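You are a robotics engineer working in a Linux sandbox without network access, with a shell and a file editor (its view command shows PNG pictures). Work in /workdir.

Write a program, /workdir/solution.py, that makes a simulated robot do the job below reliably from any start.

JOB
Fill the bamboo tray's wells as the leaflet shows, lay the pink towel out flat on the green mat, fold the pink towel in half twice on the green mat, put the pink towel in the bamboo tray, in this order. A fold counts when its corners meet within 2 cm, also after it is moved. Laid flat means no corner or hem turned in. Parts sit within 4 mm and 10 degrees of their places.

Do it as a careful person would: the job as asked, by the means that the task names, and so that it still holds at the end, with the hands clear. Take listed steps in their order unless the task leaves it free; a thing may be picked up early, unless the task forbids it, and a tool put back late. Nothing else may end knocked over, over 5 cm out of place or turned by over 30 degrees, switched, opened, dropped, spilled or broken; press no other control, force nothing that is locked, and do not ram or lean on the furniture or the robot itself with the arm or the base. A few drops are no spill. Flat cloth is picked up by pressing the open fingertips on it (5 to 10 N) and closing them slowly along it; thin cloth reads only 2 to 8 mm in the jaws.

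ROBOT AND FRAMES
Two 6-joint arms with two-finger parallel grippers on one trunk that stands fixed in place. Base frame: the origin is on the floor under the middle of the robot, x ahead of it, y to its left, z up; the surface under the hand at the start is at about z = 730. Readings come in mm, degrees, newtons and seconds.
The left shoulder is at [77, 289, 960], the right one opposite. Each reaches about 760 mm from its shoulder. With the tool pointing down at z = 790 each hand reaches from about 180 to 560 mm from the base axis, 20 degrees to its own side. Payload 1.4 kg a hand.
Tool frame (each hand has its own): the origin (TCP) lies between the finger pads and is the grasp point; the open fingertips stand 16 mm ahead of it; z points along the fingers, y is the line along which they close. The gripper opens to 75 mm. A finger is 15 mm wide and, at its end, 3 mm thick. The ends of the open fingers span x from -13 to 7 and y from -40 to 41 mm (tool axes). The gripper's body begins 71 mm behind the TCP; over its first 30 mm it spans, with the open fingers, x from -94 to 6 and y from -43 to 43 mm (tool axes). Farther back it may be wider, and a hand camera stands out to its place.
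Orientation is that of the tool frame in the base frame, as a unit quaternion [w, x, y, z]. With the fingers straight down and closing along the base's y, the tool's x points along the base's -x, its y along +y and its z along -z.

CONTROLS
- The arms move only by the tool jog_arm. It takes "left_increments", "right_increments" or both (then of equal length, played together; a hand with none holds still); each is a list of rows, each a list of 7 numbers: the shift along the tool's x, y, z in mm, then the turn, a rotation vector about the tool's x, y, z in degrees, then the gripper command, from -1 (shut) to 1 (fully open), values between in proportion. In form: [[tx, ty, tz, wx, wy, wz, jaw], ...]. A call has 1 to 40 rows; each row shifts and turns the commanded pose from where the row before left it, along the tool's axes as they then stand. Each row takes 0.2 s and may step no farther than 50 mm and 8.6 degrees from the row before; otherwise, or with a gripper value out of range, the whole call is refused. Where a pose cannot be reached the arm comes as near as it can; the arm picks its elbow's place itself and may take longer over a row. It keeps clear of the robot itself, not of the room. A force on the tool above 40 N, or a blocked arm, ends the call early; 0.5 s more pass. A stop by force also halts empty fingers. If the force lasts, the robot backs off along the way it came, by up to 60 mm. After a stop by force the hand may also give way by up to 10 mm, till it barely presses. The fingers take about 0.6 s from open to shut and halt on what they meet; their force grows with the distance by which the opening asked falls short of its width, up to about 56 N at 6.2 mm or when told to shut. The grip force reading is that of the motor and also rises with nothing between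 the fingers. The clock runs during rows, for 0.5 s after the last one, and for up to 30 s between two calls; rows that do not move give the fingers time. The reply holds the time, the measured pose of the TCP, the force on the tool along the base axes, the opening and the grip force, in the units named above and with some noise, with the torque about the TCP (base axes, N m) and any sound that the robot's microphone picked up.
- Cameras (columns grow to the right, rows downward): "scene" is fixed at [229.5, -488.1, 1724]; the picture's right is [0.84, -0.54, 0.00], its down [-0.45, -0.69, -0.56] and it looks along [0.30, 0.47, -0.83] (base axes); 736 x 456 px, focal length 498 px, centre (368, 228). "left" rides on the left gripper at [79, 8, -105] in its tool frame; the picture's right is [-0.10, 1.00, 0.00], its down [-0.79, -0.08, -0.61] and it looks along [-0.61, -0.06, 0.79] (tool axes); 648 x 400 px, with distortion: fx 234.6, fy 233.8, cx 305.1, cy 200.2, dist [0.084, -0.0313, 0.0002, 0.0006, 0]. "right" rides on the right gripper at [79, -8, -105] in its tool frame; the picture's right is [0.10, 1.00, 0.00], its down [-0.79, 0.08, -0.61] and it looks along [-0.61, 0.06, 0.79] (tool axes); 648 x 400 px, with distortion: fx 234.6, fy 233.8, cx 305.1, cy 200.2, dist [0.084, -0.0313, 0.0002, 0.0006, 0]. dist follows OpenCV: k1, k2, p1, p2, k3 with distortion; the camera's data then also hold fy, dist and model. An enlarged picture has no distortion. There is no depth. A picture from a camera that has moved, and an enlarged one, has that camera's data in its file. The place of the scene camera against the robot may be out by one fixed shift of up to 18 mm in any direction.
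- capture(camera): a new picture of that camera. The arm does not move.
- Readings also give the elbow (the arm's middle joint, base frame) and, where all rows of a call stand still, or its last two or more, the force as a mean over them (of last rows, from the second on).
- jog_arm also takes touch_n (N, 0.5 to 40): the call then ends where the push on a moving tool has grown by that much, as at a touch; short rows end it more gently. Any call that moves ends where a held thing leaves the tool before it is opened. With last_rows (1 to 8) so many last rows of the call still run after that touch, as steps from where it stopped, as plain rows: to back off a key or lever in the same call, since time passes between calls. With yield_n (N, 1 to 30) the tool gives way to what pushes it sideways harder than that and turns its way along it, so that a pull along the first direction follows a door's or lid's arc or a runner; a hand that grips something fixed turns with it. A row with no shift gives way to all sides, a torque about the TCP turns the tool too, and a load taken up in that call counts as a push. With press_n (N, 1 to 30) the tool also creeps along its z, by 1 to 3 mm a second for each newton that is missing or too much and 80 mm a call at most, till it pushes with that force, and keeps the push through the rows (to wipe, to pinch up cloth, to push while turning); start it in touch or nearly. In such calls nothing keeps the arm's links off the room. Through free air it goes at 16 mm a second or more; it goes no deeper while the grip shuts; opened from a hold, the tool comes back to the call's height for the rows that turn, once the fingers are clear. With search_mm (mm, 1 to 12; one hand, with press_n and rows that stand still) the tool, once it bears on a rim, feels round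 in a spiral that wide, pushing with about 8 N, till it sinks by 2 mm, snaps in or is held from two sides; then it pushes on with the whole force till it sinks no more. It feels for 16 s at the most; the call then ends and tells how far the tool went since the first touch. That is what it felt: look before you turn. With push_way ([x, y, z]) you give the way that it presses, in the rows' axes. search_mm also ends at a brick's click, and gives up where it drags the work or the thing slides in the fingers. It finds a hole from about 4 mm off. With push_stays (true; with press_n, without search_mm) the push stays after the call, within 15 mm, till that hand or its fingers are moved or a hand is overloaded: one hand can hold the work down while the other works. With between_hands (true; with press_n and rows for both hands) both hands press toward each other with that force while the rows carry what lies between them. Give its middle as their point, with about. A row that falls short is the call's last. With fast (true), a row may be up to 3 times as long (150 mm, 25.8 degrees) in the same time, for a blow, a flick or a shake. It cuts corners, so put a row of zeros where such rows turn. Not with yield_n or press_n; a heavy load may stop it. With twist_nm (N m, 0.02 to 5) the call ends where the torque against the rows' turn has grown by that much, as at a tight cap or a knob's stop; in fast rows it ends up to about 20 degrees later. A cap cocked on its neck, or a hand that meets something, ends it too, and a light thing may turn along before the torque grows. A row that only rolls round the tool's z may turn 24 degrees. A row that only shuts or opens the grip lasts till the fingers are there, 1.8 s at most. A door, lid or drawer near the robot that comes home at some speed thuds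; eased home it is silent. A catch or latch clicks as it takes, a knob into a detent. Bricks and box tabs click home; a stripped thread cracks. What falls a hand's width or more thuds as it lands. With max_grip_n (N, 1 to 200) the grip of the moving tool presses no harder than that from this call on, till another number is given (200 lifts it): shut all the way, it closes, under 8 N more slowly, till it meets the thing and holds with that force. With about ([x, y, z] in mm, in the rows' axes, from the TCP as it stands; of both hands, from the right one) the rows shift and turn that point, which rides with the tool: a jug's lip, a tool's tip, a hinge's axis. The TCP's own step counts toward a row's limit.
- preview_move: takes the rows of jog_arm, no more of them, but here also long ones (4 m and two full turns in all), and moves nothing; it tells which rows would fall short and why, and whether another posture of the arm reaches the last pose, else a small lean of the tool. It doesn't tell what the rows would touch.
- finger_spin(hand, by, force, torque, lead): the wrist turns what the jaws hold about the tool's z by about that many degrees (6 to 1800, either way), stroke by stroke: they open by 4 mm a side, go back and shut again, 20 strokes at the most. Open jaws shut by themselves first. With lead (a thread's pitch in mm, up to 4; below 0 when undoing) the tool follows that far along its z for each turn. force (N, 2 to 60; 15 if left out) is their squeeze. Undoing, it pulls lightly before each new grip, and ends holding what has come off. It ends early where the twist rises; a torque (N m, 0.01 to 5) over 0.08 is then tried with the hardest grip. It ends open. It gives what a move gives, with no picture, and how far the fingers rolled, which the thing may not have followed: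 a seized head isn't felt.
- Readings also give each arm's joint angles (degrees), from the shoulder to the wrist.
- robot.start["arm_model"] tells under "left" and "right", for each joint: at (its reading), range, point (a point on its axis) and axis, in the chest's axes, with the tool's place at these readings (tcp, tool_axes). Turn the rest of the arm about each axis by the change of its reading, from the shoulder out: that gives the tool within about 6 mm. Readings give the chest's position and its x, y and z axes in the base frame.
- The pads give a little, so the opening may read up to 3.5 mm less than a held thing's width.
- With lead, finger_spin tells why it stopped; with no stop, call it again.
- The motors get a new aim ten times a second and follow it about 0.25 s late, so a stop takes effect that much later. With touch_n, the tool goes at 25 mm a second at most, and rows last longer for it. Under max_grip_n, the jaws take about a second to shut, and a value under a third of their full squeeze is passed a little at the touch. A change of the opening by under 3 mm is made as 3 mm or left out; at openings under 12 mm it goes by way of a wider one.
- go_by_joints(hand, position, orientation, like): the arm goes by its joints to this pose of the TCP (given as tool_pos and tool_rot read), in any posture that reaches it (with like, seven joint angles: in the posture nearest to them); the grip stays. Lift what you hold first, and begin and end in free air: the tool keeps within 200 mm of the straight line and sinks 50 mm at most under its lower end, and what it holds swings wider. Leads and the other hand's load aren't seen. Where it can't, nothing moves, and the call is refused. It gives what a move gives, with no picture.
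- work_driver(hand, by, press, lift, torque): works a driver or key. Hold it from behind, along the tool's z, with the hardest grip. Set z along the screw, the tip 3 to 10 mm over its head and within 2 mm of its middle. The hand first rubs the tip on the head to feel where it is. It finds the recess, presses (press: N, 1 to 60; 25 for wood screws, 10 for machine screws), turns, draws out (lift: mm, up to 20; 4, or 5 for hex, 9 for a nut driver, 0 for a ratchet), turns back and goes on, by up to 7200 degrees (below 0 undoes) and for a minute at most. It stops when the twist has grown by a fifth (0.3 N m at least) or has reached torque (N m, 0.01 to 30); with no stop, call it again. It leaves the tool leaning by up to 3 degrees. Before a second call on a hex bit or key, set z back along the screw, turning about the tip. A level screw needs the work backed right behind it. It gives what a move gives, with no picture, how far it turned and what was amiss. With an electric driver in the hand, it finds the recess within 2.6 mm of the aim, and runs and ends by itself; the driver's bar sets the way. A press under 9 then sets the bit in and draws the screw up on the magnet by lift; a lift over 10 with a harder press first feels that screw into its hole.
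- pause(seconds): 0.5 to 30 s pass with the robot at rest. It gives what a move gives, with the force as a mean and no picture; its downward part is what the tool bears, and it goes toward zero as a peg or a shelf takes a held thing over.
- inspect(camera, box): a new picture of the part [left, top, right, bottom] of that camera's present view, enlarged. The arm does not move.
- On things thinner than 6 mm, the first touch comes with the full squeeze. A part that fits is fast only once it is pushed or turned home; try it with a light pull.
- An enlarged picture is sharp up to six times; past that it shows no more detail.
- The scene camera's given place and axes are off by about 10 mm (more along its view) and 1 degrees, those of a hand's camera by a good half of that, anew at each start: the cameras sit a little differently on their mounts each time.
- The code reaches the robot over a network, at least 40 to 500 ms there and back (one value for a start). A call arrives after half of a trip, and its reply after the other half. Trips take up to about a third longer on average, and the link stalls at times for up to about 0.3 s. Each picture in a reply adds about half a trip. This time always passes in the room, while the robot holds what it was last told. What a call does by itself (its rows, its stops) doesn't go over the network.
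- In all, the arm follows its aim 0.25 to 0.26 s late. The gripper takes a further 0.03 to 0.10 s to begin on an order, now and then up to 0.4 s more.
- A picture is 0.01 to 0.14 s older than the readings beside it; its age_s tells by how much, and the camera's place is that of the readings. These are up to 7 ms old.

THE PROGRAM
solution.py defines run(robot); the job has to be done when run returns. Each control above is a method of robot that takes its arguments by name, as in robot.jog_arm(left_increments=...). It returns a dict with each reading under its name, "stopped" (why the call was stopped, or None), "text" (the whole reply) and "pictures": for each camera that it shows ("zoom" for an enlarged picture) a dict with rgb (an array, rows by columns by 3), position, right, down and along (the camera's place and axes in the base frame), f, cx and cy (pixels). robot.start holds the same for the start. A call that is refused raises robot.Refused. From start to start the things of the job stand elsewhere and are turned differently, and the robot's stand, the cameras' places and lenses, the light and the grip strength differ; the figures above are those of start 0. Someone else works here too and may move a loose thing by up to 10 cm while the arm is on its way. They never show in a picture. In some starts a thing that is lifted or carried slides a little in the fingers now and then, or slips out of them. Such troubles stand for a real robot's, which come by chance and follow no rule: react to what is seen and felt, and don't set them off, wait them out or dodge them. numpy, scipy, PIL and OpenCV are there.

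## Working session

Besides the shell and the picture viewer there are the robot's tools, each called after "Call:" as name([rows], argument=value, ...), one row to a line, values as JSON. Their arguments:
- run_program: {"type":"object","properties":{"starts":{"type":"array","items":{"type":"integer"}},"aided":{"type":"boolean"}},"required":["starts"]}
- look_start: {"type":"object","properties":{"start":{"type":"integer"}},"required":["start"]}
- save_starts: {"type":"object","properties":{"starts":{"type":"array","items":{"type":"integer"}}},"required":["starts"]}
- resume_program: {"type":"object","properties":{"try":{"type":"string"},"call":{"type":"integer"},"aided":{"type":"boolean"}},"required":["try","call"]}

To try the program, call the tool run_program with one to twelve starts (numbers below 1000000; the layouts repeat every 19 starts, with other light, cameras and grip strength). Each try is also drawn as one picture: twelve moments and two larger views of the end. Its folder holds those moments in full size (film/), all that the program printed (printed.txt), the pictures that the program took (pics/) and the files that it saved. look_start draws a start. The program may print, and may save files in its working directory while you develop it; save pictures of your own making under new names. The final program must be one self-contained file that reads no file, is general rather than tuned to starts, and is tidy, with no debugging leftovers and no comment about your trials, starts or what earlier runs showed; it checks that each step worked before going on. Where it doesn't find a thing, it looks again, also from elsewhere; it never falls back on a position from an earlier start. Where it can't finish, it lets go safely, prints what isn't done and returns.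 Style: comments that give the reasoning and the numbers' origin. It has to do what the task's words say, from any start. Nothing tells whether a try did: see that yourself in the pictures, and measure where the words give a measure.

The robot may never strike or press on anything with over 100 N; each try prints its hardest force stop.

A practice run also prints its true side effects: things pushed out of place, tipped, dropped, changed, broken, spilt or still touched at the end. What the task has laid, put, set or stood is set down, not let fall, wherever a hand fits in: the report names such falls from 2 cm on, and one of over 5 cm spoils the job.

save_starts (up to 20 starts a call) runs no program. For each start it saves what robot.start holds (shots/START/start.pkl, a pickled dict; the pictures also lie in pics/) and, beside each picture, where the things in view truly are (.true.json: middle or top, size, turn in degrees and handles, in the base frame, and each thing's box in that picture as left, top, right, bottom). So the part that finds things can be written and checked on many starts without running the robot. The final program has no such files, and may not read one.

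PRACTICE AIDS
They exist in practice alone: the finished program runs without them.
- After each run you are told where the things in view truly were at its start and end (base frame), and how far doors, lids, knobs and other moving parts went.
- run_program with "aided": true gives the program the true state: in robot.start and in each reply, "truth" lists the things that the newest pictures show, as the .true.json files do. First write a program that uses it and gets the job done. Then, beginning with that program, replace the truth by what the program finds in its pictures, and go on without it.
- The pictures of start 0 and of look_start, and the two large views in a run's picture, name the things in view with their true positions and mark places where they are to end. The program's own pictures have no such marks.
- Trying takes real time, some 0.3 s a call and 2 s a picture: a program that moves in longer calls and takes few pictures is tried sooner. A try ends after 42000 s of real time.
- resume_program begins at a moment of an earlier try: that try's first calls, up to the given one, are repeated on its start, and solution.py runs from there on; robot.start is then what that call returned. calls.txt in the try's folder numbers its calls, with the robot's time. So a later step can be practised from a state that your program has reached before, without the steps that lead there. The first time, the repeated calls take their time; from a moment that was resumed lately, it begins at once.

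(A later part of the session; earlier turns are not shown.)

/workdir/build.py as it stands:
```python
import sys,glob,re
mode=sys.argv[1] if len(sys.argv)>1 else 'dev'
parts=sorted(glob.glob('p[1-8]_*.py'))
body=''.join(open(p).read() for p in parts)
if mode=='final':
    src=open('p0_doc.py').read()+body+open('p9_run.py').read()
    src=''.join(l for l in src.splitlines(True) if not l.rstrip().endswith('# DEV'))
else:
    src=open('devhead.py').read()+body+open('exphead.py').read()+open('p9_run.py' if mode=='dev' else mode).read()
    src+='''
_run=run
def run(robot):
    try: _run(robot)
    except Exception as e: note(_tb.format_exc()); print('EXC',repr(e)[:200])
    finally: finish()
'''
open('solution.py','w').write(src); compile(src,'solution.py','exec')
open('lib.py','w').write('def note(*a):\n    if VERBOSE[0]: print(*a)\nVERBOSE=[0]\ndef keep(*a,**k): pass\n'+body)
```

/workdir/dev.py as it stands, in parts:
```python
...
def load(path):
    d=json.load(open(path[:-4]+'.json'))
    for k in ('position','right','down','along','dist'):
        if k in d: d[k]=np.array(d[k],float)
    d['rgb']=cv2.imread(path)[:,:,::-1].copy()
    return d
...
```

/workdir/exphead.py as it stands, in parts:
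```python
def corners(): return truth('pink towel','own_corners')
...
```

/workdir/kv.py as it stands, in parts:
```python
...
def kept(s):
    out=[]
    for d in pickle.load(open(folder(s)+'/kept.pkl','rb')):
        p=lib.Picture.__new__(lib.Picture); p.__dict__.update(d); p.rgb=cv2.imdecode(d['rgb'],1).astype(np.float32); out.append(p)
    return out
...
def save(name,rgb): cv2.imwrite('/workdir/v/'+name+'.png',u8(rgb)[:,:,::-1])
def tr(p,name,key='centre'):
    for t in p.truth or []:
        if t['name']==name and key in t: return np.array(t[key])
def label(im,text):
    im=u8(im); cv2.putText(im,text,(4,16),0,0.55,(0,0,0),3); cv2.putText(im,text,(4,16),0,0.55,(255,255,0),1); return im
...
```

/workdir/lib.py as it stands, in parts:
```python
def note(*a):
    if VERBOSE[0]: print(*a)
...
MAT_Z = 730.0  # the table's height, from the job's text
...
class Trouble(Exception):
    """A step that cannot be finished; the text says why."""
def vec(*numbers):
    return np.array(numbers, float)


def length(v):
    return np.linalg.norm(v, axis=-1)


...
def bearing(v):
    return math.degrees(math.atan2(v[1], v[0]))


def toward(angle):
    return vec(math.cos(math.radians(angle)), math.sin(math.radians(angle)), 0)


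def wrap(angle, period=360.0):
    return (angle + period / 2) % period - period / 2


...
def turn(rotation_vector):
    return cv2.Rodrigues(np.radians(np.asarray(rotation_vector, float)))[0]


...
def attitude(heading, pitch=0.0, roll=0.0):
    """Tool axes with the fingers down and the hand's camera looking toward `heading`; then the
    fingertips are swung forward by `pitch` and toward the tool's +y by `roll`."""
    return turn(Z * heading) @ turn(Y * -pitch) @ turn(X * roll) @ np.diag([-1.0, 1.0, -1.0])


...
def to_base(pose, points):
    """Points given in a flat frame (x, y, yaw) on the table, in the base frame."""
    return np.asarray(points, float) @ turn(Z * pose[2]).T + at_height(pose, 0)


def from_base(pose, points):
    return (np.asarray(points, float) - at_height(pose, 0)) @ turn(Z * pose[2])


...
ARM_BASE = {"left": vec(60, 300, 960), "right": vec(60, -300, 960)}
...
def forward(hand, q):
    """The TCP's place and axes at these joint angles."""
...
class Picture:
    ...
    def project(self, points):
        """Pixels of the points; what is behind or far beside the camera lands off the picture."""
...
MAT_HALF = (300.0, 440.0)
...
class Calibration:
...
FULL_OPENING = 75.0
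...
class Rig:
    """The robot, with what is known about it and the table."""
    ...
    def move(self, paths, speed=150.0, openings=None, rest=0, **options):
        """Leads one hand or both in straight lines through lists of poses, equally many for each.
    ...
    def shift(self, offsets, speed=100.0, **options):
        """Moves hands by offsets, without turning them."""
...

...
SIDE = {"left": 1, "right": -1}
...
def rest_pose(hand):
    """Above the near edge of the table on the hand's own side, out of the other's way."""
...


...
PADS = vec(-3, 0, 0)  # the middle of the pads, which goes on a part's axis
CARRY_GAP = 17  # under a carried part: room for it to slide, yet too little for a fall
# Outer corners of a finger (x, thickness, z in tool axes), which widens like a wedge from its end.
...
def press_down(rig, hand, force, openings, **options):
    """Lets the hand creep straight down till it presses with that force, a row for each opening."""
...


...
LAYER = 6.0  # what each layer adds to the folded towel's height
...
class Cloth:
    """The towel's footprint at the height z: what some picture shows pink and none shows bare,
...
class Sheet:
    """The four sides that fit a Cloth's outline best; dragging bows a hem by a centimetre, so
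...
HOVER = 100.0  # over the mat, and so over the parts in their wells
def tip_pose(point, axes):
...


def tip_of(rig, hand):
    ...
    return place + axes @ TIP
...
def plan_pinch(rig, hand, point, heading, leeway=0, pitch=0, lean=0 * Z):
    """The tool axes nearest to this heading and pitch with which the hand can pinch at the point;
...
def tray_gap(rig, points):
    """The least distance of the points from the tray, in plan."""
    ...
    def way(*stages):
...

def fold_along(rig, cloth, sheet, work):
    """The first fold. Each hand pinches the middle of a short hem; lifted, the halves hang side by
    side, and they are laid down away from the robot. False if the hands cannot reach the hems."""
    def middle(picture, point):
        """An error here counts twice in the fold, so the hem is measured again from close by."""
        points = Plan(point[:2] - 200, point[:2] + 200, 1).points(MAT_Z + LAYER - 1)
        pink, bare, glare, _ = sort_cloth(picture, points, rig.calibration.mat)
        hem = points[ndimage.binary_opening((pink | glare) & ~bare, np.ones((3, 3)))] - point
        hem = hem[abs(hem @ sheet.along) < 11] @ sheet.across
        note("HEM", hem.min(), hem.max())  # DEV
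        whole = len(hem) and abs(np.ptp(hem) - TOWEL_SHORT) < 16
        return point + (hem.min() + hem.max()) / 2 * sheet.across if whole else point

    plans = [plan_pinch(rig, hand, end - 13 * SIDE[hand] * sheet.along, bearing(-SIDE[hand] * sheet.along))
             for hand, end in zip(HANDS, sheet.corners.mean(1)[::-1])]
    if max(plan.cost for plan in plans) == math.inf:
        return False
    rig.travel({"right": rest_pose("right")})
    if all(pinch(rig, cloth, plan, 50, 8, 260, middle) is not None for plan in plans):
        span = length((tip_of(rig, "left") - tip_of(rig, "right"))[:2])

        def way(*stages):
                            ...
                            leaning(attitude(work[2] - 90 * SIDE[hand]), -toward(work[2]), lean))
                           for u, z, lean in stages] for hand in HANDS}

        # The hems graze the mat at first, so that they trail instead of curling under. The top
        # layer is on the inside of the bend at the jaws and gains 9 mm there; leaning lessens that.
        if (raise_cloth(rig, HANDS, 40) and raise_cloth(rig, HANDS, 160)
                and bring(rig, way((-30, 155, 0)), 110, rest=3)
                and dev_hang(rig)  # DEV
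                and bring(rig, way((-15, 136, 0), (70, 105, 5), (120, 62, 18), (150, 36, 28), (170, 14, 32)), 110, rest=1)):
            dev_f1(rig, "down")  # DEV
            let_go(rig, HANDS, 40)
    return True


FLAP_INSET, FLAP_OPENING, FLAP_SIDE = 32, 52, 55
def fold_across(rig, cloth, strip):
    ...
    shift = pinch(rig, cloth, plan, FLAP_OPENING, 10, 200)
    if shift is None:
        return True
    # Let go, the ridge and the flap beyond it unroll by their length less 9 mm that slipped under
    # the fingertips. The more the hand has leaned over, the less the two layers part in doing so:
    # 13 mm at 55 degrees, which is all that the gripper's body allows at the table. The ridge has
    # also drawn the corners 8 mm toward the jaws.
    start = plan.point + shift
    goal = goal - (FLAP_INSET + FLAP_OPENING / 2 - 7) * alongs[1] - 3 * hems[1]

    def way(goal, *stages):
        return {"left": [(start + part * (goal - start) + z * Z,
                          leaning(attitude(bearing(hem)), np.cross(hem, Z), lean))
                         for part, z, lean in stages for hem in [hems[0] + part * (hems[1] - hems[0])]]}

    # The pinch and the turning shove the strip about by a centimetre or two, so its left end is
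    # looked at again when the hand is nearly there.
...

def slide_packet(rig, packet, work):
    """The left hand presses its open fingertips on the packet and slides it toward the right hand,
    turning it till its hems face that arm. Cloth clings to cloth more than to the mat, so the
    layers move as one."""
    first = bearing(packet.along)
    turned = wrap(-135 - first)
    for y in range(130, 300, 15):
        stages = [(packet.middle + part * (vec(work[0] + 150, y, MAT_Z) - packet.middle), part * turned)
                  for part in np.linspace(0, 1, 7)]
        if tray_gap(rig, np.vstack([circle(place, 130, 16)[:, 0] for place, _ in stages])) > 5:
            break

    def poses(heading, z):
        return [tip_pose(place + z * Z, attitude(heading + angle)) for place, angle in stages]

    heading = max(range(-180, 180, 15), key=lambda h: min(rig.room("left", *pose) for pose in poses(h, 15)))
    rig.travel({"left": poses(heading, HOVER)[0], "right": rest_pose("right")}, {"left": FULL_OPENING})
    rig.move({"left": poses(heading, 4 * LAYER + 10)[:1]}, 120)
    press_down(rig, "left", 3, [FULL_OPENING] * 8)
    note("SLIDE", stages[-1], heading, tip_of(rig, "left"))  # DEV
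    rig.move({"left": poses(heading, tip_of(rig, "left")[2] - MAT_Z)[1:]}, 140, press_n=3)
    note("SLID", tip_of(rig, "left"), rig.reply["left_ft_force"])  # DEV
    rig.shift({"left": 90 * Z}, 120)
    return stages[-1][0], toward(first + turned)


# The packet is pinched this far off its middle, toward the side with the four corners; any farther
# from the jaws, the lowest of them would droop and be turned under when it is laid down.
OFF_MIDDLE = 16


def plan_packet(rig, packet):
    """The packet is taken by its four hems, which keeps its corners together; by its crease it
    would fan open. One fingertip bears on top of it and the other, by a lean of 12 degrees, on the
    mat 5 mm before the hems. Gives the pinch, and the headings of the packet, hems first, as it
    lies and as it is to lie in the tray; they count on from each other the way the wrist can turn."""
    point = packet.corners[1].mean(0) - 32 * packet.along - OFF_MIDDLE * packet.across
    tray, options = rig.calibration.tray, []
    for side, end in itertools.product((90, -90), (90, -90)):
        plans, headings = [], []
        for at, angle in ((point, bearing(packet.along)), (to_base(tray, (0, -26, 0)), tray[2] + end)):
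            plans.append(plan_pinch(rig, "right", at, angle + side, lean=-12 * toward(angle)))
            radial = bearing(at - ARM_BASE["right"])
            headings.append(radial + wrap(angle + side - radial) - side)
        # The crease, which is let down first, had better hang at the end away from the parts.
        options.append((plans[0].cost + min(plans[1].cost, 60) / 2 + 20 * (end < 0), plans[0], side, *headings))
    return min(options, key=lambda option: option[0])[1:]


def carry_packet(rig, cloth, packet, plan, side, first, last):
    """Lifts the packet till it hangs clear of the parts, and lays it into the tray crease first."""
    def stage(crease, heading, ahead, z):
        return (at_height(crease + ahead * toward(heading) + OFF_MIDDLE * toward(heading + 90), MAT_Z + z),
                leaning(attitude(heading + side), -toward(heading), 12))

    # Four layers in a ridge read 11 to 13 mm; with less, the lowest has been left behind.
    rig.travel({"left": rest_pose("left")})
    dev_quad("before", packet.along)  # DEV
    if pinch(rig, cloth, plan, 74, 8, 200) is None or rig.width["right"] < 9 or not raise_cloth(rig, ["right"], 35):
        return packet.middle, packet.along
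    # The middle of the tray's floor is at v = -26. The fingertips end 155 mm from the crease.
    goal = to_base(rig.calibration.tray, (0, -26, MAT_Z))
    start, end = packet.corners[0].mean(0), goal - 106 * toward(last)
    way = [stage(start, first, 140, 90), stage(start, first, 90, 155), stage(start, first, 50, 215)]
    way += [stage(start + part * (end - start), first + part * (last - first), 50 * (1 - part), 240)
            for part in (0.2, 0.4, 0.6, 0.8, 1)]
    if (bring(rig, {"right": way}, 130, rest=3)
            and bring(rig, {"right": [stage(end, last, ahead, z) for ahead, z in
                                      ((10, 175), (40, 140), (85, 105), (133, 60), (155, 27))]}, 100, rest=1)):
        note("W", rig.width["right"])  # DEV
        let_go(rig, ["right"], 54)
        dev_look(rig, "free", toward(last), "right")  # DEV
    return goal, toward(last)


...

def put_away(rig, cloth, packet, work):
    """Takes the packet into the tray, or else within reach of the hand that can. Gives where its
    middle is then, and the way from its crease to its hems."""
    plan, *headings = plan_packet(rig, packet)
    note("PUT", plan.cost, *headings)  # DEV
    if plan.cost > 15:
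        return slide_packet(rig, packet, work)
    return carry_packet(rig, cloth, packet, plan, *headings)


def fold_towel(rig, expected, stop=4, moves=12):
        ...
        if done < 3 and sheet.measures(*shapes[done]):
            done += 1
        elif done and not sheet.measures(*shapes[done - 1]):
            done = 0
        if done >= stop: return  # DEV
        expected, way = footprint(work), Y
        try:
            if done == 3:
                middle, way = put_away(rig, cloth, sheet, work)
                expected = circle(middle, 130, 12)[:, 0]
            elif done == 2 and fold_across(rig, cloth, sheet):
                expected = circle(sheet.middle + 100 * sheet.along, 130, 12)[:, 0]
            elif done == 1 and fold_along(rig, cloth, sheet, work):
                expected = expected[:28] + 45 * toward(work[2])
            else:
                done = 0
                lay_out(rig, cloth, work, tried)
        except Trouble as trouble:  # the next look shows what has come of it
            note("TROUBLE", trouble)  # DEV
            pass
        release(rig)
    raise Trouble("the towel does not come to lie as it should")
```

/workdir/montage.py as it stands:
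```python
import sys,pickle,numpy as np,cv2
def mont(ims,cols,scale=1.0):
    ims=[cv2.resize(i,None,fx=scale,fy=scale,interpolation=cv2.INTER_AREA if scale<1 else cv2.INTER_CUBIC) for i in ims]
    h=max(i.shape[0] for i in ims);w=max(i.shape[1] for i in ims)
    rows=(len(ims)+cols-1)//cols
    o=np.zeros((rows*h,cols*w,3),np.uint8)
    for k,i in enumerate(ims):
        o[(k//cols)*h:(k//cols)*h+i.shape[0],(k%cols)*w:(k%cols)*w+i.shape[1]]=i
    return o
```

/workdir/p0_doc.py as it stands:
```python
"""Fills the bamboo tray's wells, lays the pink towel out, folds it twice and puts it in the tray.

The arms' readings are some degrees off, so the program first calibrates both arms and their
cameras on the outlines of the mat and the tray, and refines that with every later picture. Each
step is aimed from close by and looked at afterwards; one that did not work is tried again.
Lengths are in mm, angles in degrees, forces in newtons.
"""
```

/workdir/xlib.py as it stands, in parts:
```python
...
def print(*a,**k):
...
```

```bash
cd /workdir && python build.py dev && python - <<'EOF'
import pickle,numpy as np,lib
np.set_printoptions(suppress=True,precision=1,linewidth=200)
for run,calls in (('093_start9',range(243,252)),('093_start4',range(243,250))):
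  S=pickle.load(open(f'runs/{run}/states.pkl','rb'))
  for n in calls:
    if n in S:
        s=S[n]; q=s['joints']['right']; P,A=lib.forward('right',q)
        print(n,'R',q,P,'aim',s['aim']['right'],'z',A[:,2].round(2))
EOF
./lg 093_start9 . 600 | grep '^#247 '; ./lg 093_start5 'follow|HELD' 150 | sed -n 8,22p
```

```text
243 R [ 40.7  42.8  62.3  70.1   0.5 -40.1] [411.7 -37.1 906.1] aim [ 60.8  15.3 104.4  55.1  -0.3 -22.1] z [ 0.1  0.1 -1. ]
244 R [ 60.8  15.2 104.9  54.9  -0.3 -22.4] [226.3 -35.5 901.1] aim [ 60.8  15.1 104.9  54.8  -0.3 -22. ] z [ 0.   0.1 -1. ]
245 R [ 60.8  15.2 104.9  54.9  -0.3 -22.4] [226.3 -35.5 901.1] aim [ 60.8  15.1 104.9  54.8  -0.3 -22. ] z [ 0.   0.1 -1. ]
246 R [ 60.8  15.2 104.9  54.9  -0.3 -22.4] [226.3 -35.5 901.1] aim [ 32.3  78.2  30.5  82.6 -17.2 -55.6] z [ 0.   0.1 -1. ]
247 R [ 32.6  74.6  31.   73.4 -18.5 -49.6] [472.  -11.3 779.8] aim [ 32.6  74.6  31.   73.4 -18.5 -49.6] z [-0.2  0.3 -0.9]
248 R [ 32.7  75.7  31.   75.1 -18.1 -50.2] [463.5 -17.6 771.2] aim [ 31.   64.2  39.5  73.4 -18.6 -52.3] z [-0.2  0.2 -0.9]
249 R [ 31.1  66.1  36.4  76.5 -18.1 -52.7] [471.1 -30.5 828.9] aim [ 31.   59.9  30.1  84.  -18.7 -52.9] z [-0.1  0.3 -0.9]
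250 R [ 31.3  60.1  30.4  76.1 -18.1 -52.9] [499.  -12.1 906.7] aim [-25.   -8.5 111.2  67.4  -1.   -8.1] z [ 0.   0.4 -0.9]
251 R [-24.2  -5.4  97.3  82.3   5.   -9. ] [ 254.7 -410.9 1032.5] aim [-24.4  -5.9  97.7  81.5   5.   -8.3] z [ 0.1 -0.1 -1. ]
243 R [ 41.7  45.8  57.3  75.    2.1 -46.6] [413.4 -36.4 907.4] aim [ 61.4  17.8 101.7  58.7   2.6 -30. ] z [ 0.1 -0.  -1. ]
244 R [ 61.3  17.6 102.   58.9   2.  -30.2] [233.4 -40.9 902.6] aim [ 61.4  17.5 102.   58.6   2.5 -29.9] z [ 0.  0. -1.]
245 R [ 61.3  17.6 102.   58.9   2.  -30.2] [233.4 -40.9 902.6] aim [ 61.4  17.5 102.   58.6   2.5 -29.9] z [ 0.  0. -1.]
246 R [ 61.3  17.6 102.   58.9   2.  -30.2] [233.4 -40.9 902.6] aim [ 33.4  77.5  32.1  82.5 -15.2 -62.9] z [ 0.  0. -1.]
247 R [ 33.7  77.6  31.7  82.6 -15.5 -62.2] [437.6 -39.5 757.4] aim [ 33.6  77.7  31.7  82.7 -15.5 -62.8] z [-0.3  0.1 -0.9]
248 R [ 33.8  78.   31.4  83.3 -15.6 -62.8] [435.1 -40.6 755.8] aim [ 32.1  68.7  35.5  84.3 -15.2 -64.9] z [-0.3  0.1 -0.9]
249 R [ 32.1  69.7  34.5  84.8 -15.6 -65. ] [448.6 -48.6 810.7] aim [ 32.   55.3  42.6  83.6 -16.1 -65.4] z [-0.3  0.1 -0.9]
#247 384s   jog 16  l [454.5, 346.3, 751.2] F[2.5, 0.0, -0.1] w4.3 g16.2 r [472.0, -11.3, 779.8] F[-7.7, -5.0, 10.5] w4.0 g51.1 ['stops so far: 1, the hardest at 48 N', 'stopped in row 16 (right hand): the force on the tool passed its limit at 48 N (the readings are from after the stop); the commanded pose is now the measured one']
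#60 87s HELD gripped w 15.6 [16.3 -0.  61.5] F [0.7, 0.4, 0.9] true centre-model [-1.  -0.1  0.3] tilt 1
#62 90s follow [-0. -0. -1.] 13.8 0.7
#66 95s follow [-0. -0. -1.] 11.8 0.7
#66 95s HELD hover w 15.0 [ 0.1 -1.2 22.6] F [-6.4, 0.8, -0.1] true centre-model [ 0.9 -0.1 -0.7] tilt 0
#73 108s HELD pressed 0 w 15.0 [ 0.8 -0.3 -1. ] F [-4.2, 0.5, 1.4]
#89 129s follow [1. 0. 0.] 0.0 0.8
#89 129s HELD gripped w 15.6 [ 8.8  0.  63.7] F [5.5, 1.0, 0.5] true centre-model [ 0.2 -1.2 -0. ] tilt 1
#91 131s follow [-0. -0. -1.] 0.5 0.8
#95 137s follow [-0. -0. -1.] 2.8 0.8
#95 137s HELD hover w 15.5 [ 0.9 -2.1 33.8] F [-4.7, 1.3, -0.2] true centre-model [1.5 0.5 0.6] tilt 0
#101 148s HELD pressed 0 w 15.5 [ 2.9 -0.2 18.2] F [-2.0, 1.3, 5.2]
#105 152s follow [-0. -0. -1.] 2.8 0.8
#105 152s HELD hover w 15.5 [ 1.2 -0.2 31.9] F [-0.3, -0.5, -2.1] true centre-model [1.5 0.4 1.7] tilt 0
#111 163s HELD pressed -2.3 w 15.3 [ 2.6 -1.2 21.8] F [-4.3, 1.9, 3.9]
#115 166s follow [-0. -0. -1.] 6.5 0.8
```

```bash
cd /workdir && ./last 5 'SLID' 170; python - <<'EOF'
from kv import *
ims=[]
for r,ns in (('093_start2',(284,293)),('093_start4',(283,292))):
    K=kept(r)
    for n in ns:
        for p in [p for p in K if p.tag=='look' and n-2<=p.n<=n]:
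            C=tr(p,'pink towel'); px=p.project(np.array([C+(a,b,0) for a in(-130,130) for b in(-130,130)]))
            l,t=np.clip(px.min(0),0,None).astype(int); rr,b=px.max(0).astype(int)
            im=p.rgb[t:b,l:rr]; im=cv2.resize(im,(440,int(440*im.shape[0]/im.shape[1])),interpolation=cv2.INTER_CUBIC)
            ims.append(label(im,f'{r} {p.n}'))
save('a',mont(ims,4))
EOF
```

```text
== 093_start2
#287 507s SLIDE (array([408., 130., 730.]), np.float64(141.80970087691878)) -90 [369.3 244.6 755.4]
#288 513s SLID [397.3 132.9 745.1] [0.7, 0.9, 4.8]
== 093_start4
#286 467s SLIDE (array([407.9, 130. , 730. ]), np.float64(139.11421562526687)) -90 [368.7 249.6 755.8]
#287 473s SLID [400.7 132.8 744.3] [1.9, 0.9, 4.5]
== 093_start5
#306 547s SLIDE (array([439.3, 130. , 730. ]), np.float64(139.08565235158613)) -90 [401.  242.7 753.5]
#307 554s SLID [429.6 131.2 745.1] [1.2, 1.7, 4.8]
== 093_start6
#286 460s SLIDE (array([484.9, 130. , 730. ]), np.float64(138.61680876731106)) -90 [442.  242.8 755.8]
#287 467s SLID [475.8 133.6 744.1] [0.5, 1.8, 4.9]
== 093_start9
#289 456s SLIDE (array([408., 130., 730.]), np.float64(137.71715966632144)) -90 [365.7 250.3 755.3]
#290 462s SLID [403.5 135.6 744.6] [0.6, 1.3, 4.0]
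```

View /workdir/v/a.png

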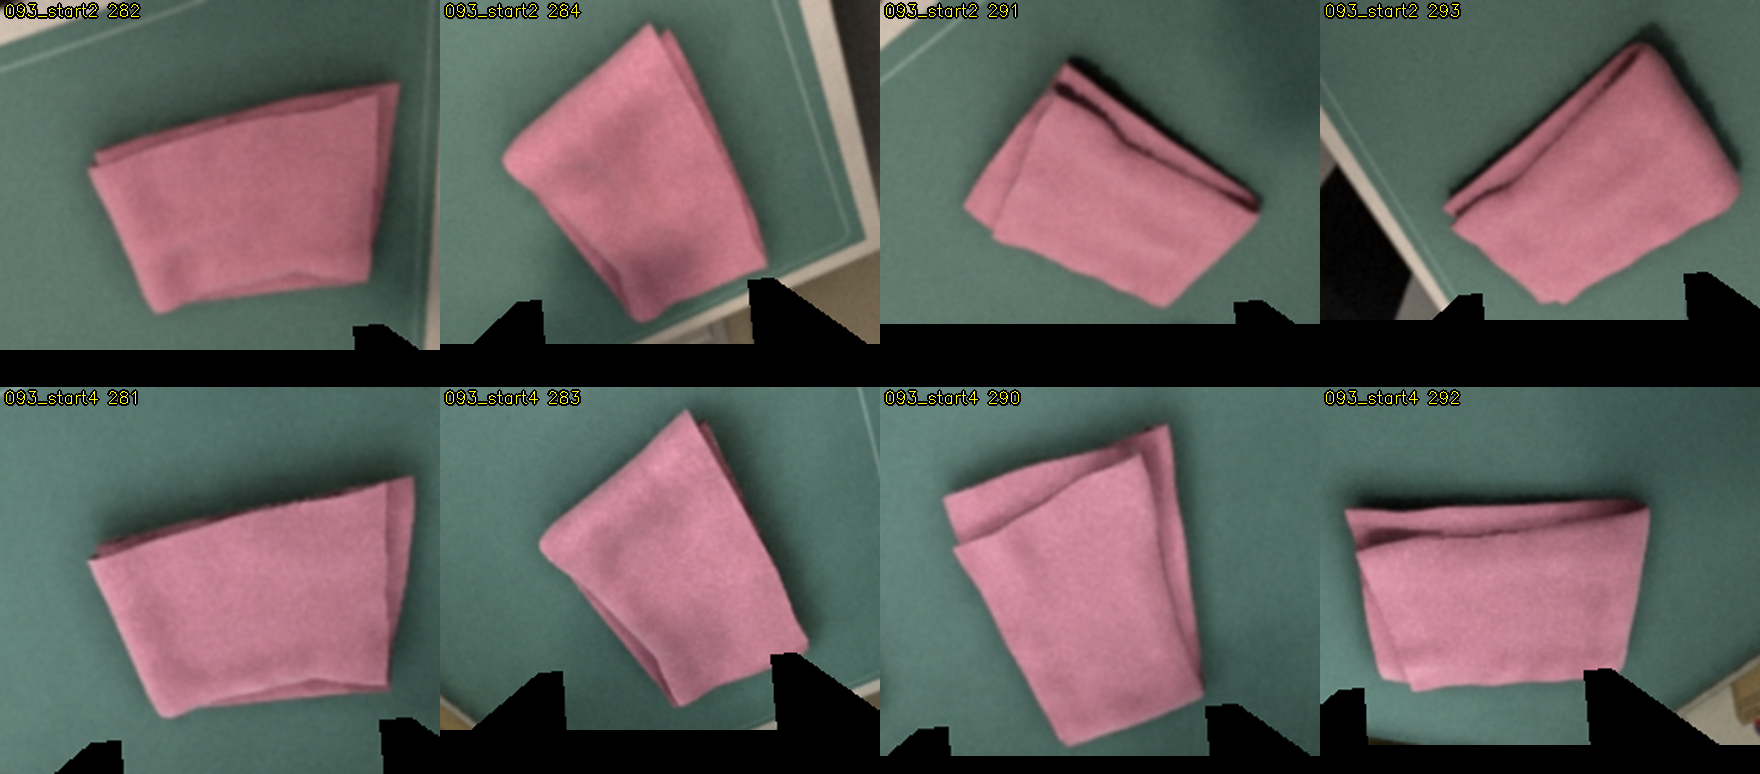

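```bash
cd /workdir && grep -n "MAT_HALF =\|TRAY_HALF\b.*=\|RACK_FROM_V.*=\|WELL_V.*=" p2_see.py && python - <<'EOF'
s=open('p6_cloth.py').read()
s=s.replace('''end - 13 * SIDE[hand] * sheet.along, bearing(-SIDE[hand] * sheet.along))''','''end - 14 * SIDE[hand] * sheet.along, bearing(-SIDE[hand] * sheet.along) + SKEW)''')
s=s.replace('''def fold_along(rig, cloth, sheet, work):''','''# In the second fold the outer layer goes the longer way round, by pi times a layer's thickness, or
# 19 mm. So that the two pairs of corners share that, the first fold sets its top layer about 8 mm
# to the left: the jaws close askew by this many degrees, and so join the halves that far apart.
SKEW = 10


def fold_along(rig, cloth, sheet, work):''')
s=s.replace('''way((-15, 136, 0), (70, 105, 5), (120, 62, 18), (150, 36, 28), (170, 14, 32))''','''way((-15, 136, 0), (60, 105, 5), (105, 62, 18), (132, 37, 28), (150, 17, 32))''')
s=s.replace('''expected = expected[:28] + 45 * toward(work[2])''','''expected = expected[:28] + 25 * toward(work[2])''')
s=s.replace('''goal = goal - (FLAP_INSET + FLAP_OPENING / 2 - 7) * alongs[1] - 3 * hems[1]''','''goal = goal - (FLAP_INSET + FLAP_OPENING / 2) * alongs[1] + 3 * hems[1]''')
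a=s.index('def slide_packet'); b=s.index('def carry_packet')
s=s[:a]+'''# The packet is pinched this far off its middle, toward the side with the four corners; any farther
# from the jaws, the lowest of them would droop and be turned under when it is laid down.
OFF_MIDDLE = 16


def plan_packet(rig, hems, along):
    """The packet is taken by its four hems, which keeps its corners together; by its crease it
    would fan open. One fingertip bears on top of it and the other, by a lean of 12 degrees, on the
    mat 5 mm before the hems. Gives the pinch, and the headings of the packet, hems first, as it
    lies and as it is to lie in the tray; they count on from each other the way the wrist can turn."""
    point, tray, options = hems - 32 * along + OFF_MIDDLE * np.cross(Z, along), rig.calibration.tray, []
    for side, end in itertools.product((90, -90), (90, -90)):
        plans, headings = [], []
        for at, angle in ((point, bearing(along)), (to_base(tray, (0, -26, 0)), tray[2] + end)):
            plans.append(plan_pinch(rig, "right", at, angle + side, lean=-12 * toward(angle)))
            radial = bearing(at - ARM_BASE["right"])
            headings.append(radial + wrap(angle + side - radial) - side)
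        # The crease, which is let down first, had better hang at the end away from the parts.
        options.append((plans[0].cost + min(plans[1].cost, 60) / 2 + 20 * (end < 0), plans[0], side, *headings))
    return min(options, key=lambda option: option[0])[1:]


def slide_packet(rig, packet):
    """The left hand presses its open fingertips on the packet and slides it within the right hand's
    reach. Cloth clings to cloth more than to the mat, so the layers move as one; but turning twists
    the top one a little, so the packet is turned no more than it must be."""
    def poses(stages, heading, z):
        return [tip_pose(place + z * Z, attitude(heading + angle)) for place, angle in stages]

    slides = itertools.product(range(-60, 1, 30), range(-240, 1, 20), range(0, 141, 20))
    for x, y, turned in sorted(slides, key=lambda slide: math.hypot(*slide[:2]) + 4 * slide[2]):
        stages = [(packet.middle + part * vec(x, y, 0), part * turned) for part in np.linspace(0, 1, 6)]
        swept = np.vstack([place + (packet.corners.reshape(4, 3) - packet.middle) @ turn(Z * angle).T
                           for place, angle in stages])
        # The packet lags behind the hand by a tenth of the way and of the turn.
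        along = turn(Z * 0.9 * turned) @ packet.along
        hems = packet.middle + 0.9 * vec(x, y, 0) + packet.lengths.mean() / 2 * along
        if (length((hems - ARM_BASE["right"])[:2]) < 600 and tray_gap(rig, [*swept, *(swept[-4:] + swept[[-3, -1, -4, -2]]) / 2]) > 12
                and (abs(from_base(rig.calibration.mat, swept)[:, :2]) < MAT_HALF).all()
                and plan_packet(rig, hems, along)[0].cost <= 10):
            room, heading = max((min(rig.room("left", *pose) for pose in poses(stages, heading, 15)), heading)
                                for heading in range(-180, 180, 15))
            if room > 1:
                break
    else:
        raise Trouble("the folded towel cannot be brought within the right hand's reach")
    rig.travel({"left": poses(stages, heading, HOVER)[0], "right": rest_pose("right")}, {"left": FULL_OPENING})
    rig.move({"left": poses(stages, heading, 4 * LAYER + 10)[:1]}, 120)
    press_down(rig, "left", 3, [FULL_OPENING] * 8)
    note("SLIDE", x, y, turned, heading, tip_of(rig, "left"))  # DEV
    rig.move({"left": poses(stages, heading, tip_of(rig, "left")[2] - MAT_Z)[1:]}, 160, press_n=3)
    note("SLID", tip_of(rig, "left"), rig.reply["left_ft_force"])  # DEV
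    rig.shift({"left": 90 * Z}, 120)
    return stages[-1][0], along


'''+s[b:]
s=s.replace('''def put_away(rig, cloth, packet, work):''','''def put_away(rig, cloth, packet):''').replace('''plan, *headings = plan_packet(rig, packet)''','''plan, *headings = plan_packet(rig, packet.corners[1].mean(0), packet.along)''').replace('''return slide_packet(rig, packet, work)''','''return slide_packet(rig, packet)''').replace('put_away(rig, cloth, sheet, work)','put_away(rig, cloth, sheet)').replace('if plan.cost > 15:','if plan.cost > 20:')
open('p6_cloth.py','w').write(s)
s=open('p4_parts.py').read()
s=s.replace('''CARRY_GAP = 17  # under a carried part: room for it to slide, yet too little for a fall''','''CARRY_GAP = 26  # under a carried part: as far as it can slide before it leaves the fingers''')
open('p4_parts.py','w').write(s)
EOF
python build.py dev
cat > t44.py <<'EOF'
import pickle,numpy as np,lib,glob,time
from lib import *
from kv import kept
np.set_printoptions(suppress=True,precision=1,linewidth=200)
class Stop(Exception): pass
def mk(run,n):
    st=pickle.load(open(f'runs/{run}/states.pkl','rb'))[n]
    rig=Rig.__new__(Rig); rig.calibration=Calibration.__new__(Calibration); rig.calibration.__dict__.update(st.pop('cal')); rig.__dict__.update(st); return rig
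if __name__=='__main__':
  for run in [f'093_start{k}' for k in (2,4,5,6,9)]+[f'082_start{k}' for k in (3,7,14,17,8,1)]:
    import re
    L=[l for l in open(f'runs/{run}/log.txt') if 'SHEET 2' in l]; n=int(L[-1].split()[0][1:])
    try: d=[k for k in pickle.load(open(f'runs/{run}/kept.pkl','rb')) if k['tag']=='cloth' and k['n']<=n][-1]
    except Exception as e: print(run,e); continue
    rig=mk(run,n); c=Cloth.__new__(Cloth); c.outline=d['outline']-vec(20,0,0); p=Sheet(c,Y)
    def travel(goals,*a,**k): raise Stop()
    rig.travel=travel; t=time.time()
    try: slide_packet(rig,p)
    except Stop:
        import sys; tb=sys.exc_info()[2].tb_next; v=tb.tb_frame.f_locals; pl=plan_packet(rig,v['hems'],v['along'])
        print(run,p.middle,v['x'],v['y'],v['turned'],'room',round(v['room']),v['heading'],v['hems'],pl[0].cost,np.round(pl[1:]),round(time.time()-t,1))
    except Trouble as e: print(run,e)
EOF
python t44.py
```

```text
195:MAT_HALF = (300.0, 440.0)
196:TRAY_HALF = (100.0, 165.0)
199:RACK_FROM_V, WELL_V = 107.0, 136.0
093_start2 [348.9 243.5 730. ] 0 -240 0 room 38 30 [361.5 132.6 730. ] 10.0 [90. 83. -2.] 0.1
093_start4 [349.  250.4 730. ] 0 -180 60 room 41 -30 [268.3 156.4 730. ] 5.0 [-90. 140.  96.] 0.4
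093_start5 [381.1 241.9 730. ] 0 -240 0 room 36 30 [388.5 130.5 730. ] 10.0 [ 90.  86. -86.] 0.1
093_start6 the folded towel cannot be brought within the right hand's reach
093_start9 [346.  250.3 730. ] -60 -220 0 room 35 -75 [297.1 160.6 730. ] 5.0 [90. 87. -0.] 0.2
082_start3 [370.8 259.5 730. ] -30 -240 0 room 41 -60 [352.  145.4 730. ] 10.0 [90. 85. -0.] 0.1
082_start7 [365.3 261.  730. ] -30 -240 0 room 35 -45 [344.8 151.6 730. ] 10.0 [90. 87. 15.] 0.1
082_start14 the folded towel cannot be brought within the right hand's reach
082_start17 the folded towel cannot be brought within the right hand's reach
082_start8 the folded towel cannot be brought within the right hand's reach
082_start1 [346.2 277.6 730. ] 0 -200 60 room 38 -30 [265.6 163.3 730. ] 5.0 [-90. 141.   0.] 0.5
```

```bash
cd /workdir && sed -i 's/itertools.product(range(-60, 1, 30), range(-240, 1, 20), range(0, 141, 20))/itertools.product(range(-120, 1, 20), range(-320, 1, 20), range(0, 181, 20))/' p6_cloth.py && python build.py dev && python t44.py && python - <<'EOF'
from t44 import *
rig=mk('082_start14',300)
print(rig.calibration.tray,rig.calibration.mat)
for ang in (86,110,140,170,200,225):
  print(ang)
  for y in (60,100,140,180,220):
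    print('  ',y,[plan_packet(rig,vec(x,y,730),toward(ang))[0].cost for x in range(220,460,30)])
EOF
```

```text
093_start2 [348.9 243.5 730. ] 0 -240 0 room 38 30 [361.5 132.6 730. ] 10.0 [90. 83. -2.] 0.2
093_start4 [349.  250.4 730. ] 0 -180 60 room 41 -30 [268.3 156.4 730. ] 5.0 [-90. 140.  96.] 0.5
093_start5 [381.1 241.9 730. ] 0 -240 0 room 36 30 [388.5 130.5 730. ] 10.0 [ 90.  86. -86.] 0.2
093_start6 [421.9 242.7 730. ] -20 -320 0 room 23 45 [410.7  61.5 730. ] 10.0 [-90.  86.   0.] 0.2
093_start9 [346.  250.3 730. ] -20 -220 0 room 40 -45 [333.1 160.6 730. ] 10.0 [90. 87. -0.] 0.2
082_start3 [370.8 259.5 730. ] -20 -260 0 room 42 30 [361.  127.4 730. ] 10.0 [90. 85. -0.] 0.1
082_start7 the folded towel cannot be brought within the right hand's reach
082_start14 the folded towel cannot be brought within the right hand's reach
082_start17 [372.1 250.3 730. ] 0 -300 0 room 32 30 [373.4  86.6 730. ] 10.0 [-90.  89.   2.] 0.2
082_start8 the folded towel cannot be brought within the right hand's reach
082_start1 [346.2 277.6 730. ] 0 -200 60 room 38 -30 [265.6 163.3 730. ] 5.0 [-90. 141.   0.] 0.7
[ 398.1 -174.3  -93.2] [522.5 140.   -3.1]
86
   60 [inf, 25.0, 10.0, 0.0, 0.0, 0.0, 10.0, 15.0]
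   100 [inf, inf, inf, 0.0, 5.0, 10.0, 20.0, 25.0]
   140 [inf, inf, inf, 0.0, inf, 25.0, 30.0, inf]
   180 [inf, inf, inf, inf, inf, inf, inf, inf]
   220 [inf, inf, inf, inf, inf, inf, inf, inf]
110
   60 [inf, inf, 10.0, 0.0, 0.0, 0.0, 5.0, 10.0]
   100 [inf, inf, inf, 0.0, 5.0, 10.0, 15.0, 20.0]
   140 [inf, inf, inf, inf, 15.0, 15.0, 20.0, 25.0]
   180 [inf, inf, inf, inf, inf, 25.0, 30.0, 35.0]
   220 [inf, inf, inf, inf, inf, 35.0, inf, inf]
140
   60 [inf, 15.0, 0.0, 0.0, 0.0, 0.0, 5.0, 5.0]
   100 [inf, inf, 0.0, 0.0, 0.0, 5.0, 10.0, 15.0]
   140 [inf, inf, 5.0, 5.0, 10.0, 15.0, 15.0, 20.0]
   180 [inf, inf, inf, 15.0, 15.0, 20.0, 25.0, 25.0]
   220 [inf, inf, inf, 25.0, 25.0, 30.0, 30.0, 35.0]
170
   60 [inf, 0.0, 0.0, 0.0, 0.0, 0.0, 0.0, 5.0]
   100 [inf, 0.0, 0.0, 0.0, 0.0, 5.0, 5.0, 10.0]
   140 [inf, 0.0, 0.0, 5.0, 5.0, 10.0, 15.0, 20.0]
   180 [inf, 5.0, 10.0, 10.0, 15.0, 20.0, 25.0, 30.0]
   220 [inf, 15.0, 20.0, 20.0, 25.0, 25.0, 30.0, 35.0]
200
   60 [inf, 5.0, 0.0, 0.0, 0.0, 0.0, 0.0, 0.0]
   100 [inf, 10.0, 0.0, 0.0, 0.0, 0.0, 5.0, 0.0]
   140 [inf, 15.0, 0.0, 0.0, 5.0, 10.0, 10.0, 10.0]
   180 [inf, 15.0, 5.0, 10.0, 15.0, 20.0, 25.0, 25.0]
   220 [inf, 20.0, 20.0, 20.0, 25.0, 35.0, inf, inf]
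225
   60 [30.0, 10.0, 0.0, 0.0, 0.0, 0.0, 0.0, 0.0]
   100 [30.0, 10.0, 0.0, 0.0, 0.0, 0.0, 0.0, inf]
   140 [30.0, 15.0, 0.0, 0.0, 0.0, 0.0, inf, inf]
   180 [inf, 15.0, 0.0, 0.0, 10.0, inf, inf, inf]
   220 [inf, 15.0, 10.0, inf, inf, inf, inf, inf]
```

```bash
cd /workdir && python - <<'EOF'
s=open('p6_cloth.py').read()
s=s.replace('range(-120, 1, 20), range(-320, 1, 20), range(0, 181, 20))','range(-120, 81, 20), range(-320, 21, 20), range(0, 181, 20))')
s=s.replace('''                and plan_packet(rig, hems, along)[0].cost <= 10):''','''                and all(plan_packet(rig, hems + 12 * way, along)[0].cost <= 15 for way in (Y, X, -X))):''')
open('p6_cloth.py','w').write(s)
EOF
python build.py dev && python t44.py
```

```text
093_start2 [348.9 243.5 730. ] 0 -240 0 room 38 30 [361.5 132.6 730. ] 10.0 [90. 83. -2.] 0.3
093_start4 [349.  250.4 730. ] 20 -160 60 room 42 -15 [286.3 174.4 730. ] 10.0 [-90. 140.  96.] 0.9
093_start5 [381.1 241.9 730. ] -40 -220 0 room 39 30 [352.5 148.5 730. ] 15.0 [ 90.  86. -86.] 0.2
093_start6 [421.9 242.7 730. ] 0 -320 0 room 11 45 [428.7  61.5 730. ] 15.0 [-90.  86.   0.] 0.3
093_start9 [346.  250.3 730. ] 0 -240 0 room 42 -15 [351.1 142.6 730. ] 5.0 [90. 87. -0.] 0.3
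082_start3 [370.8 259.5 730. ] -20 -240 0 room 42 30 [361.  145.4 730. ] 15.0 [90. 85. -0.] 0.2
082_start7 [365.3 261.  730. ] 20 -220 40 room 43 -15 [325.9 153.1 730. ] 15.0 [-90. 123.  15.] 0.5
082_start14 [344.9 262.2 730. ] 40 -180 60 room 38 -45 [302.5 172.  730. ] 15.0 [-90. 138.  -3.] 0.5
082_start17 [372.1 250.3 730. ] -20 -280 0 room 38 30 [355.4 104.6 730. ] 15.0 [-90.  89.   2.] 0.3
082_start8 [368.9 402.2 730. ] 40 -240 100 room 35 -45 [299.3 192.4 730. ] 15.0 [-90. 177.  71.] 0.3
082_start1 [346.2 277.6 730. ] 20 -180 60 room 40 -15 [283.6 181.3 730. ] 10.0 [-90. 141.   0.] 0.9
```

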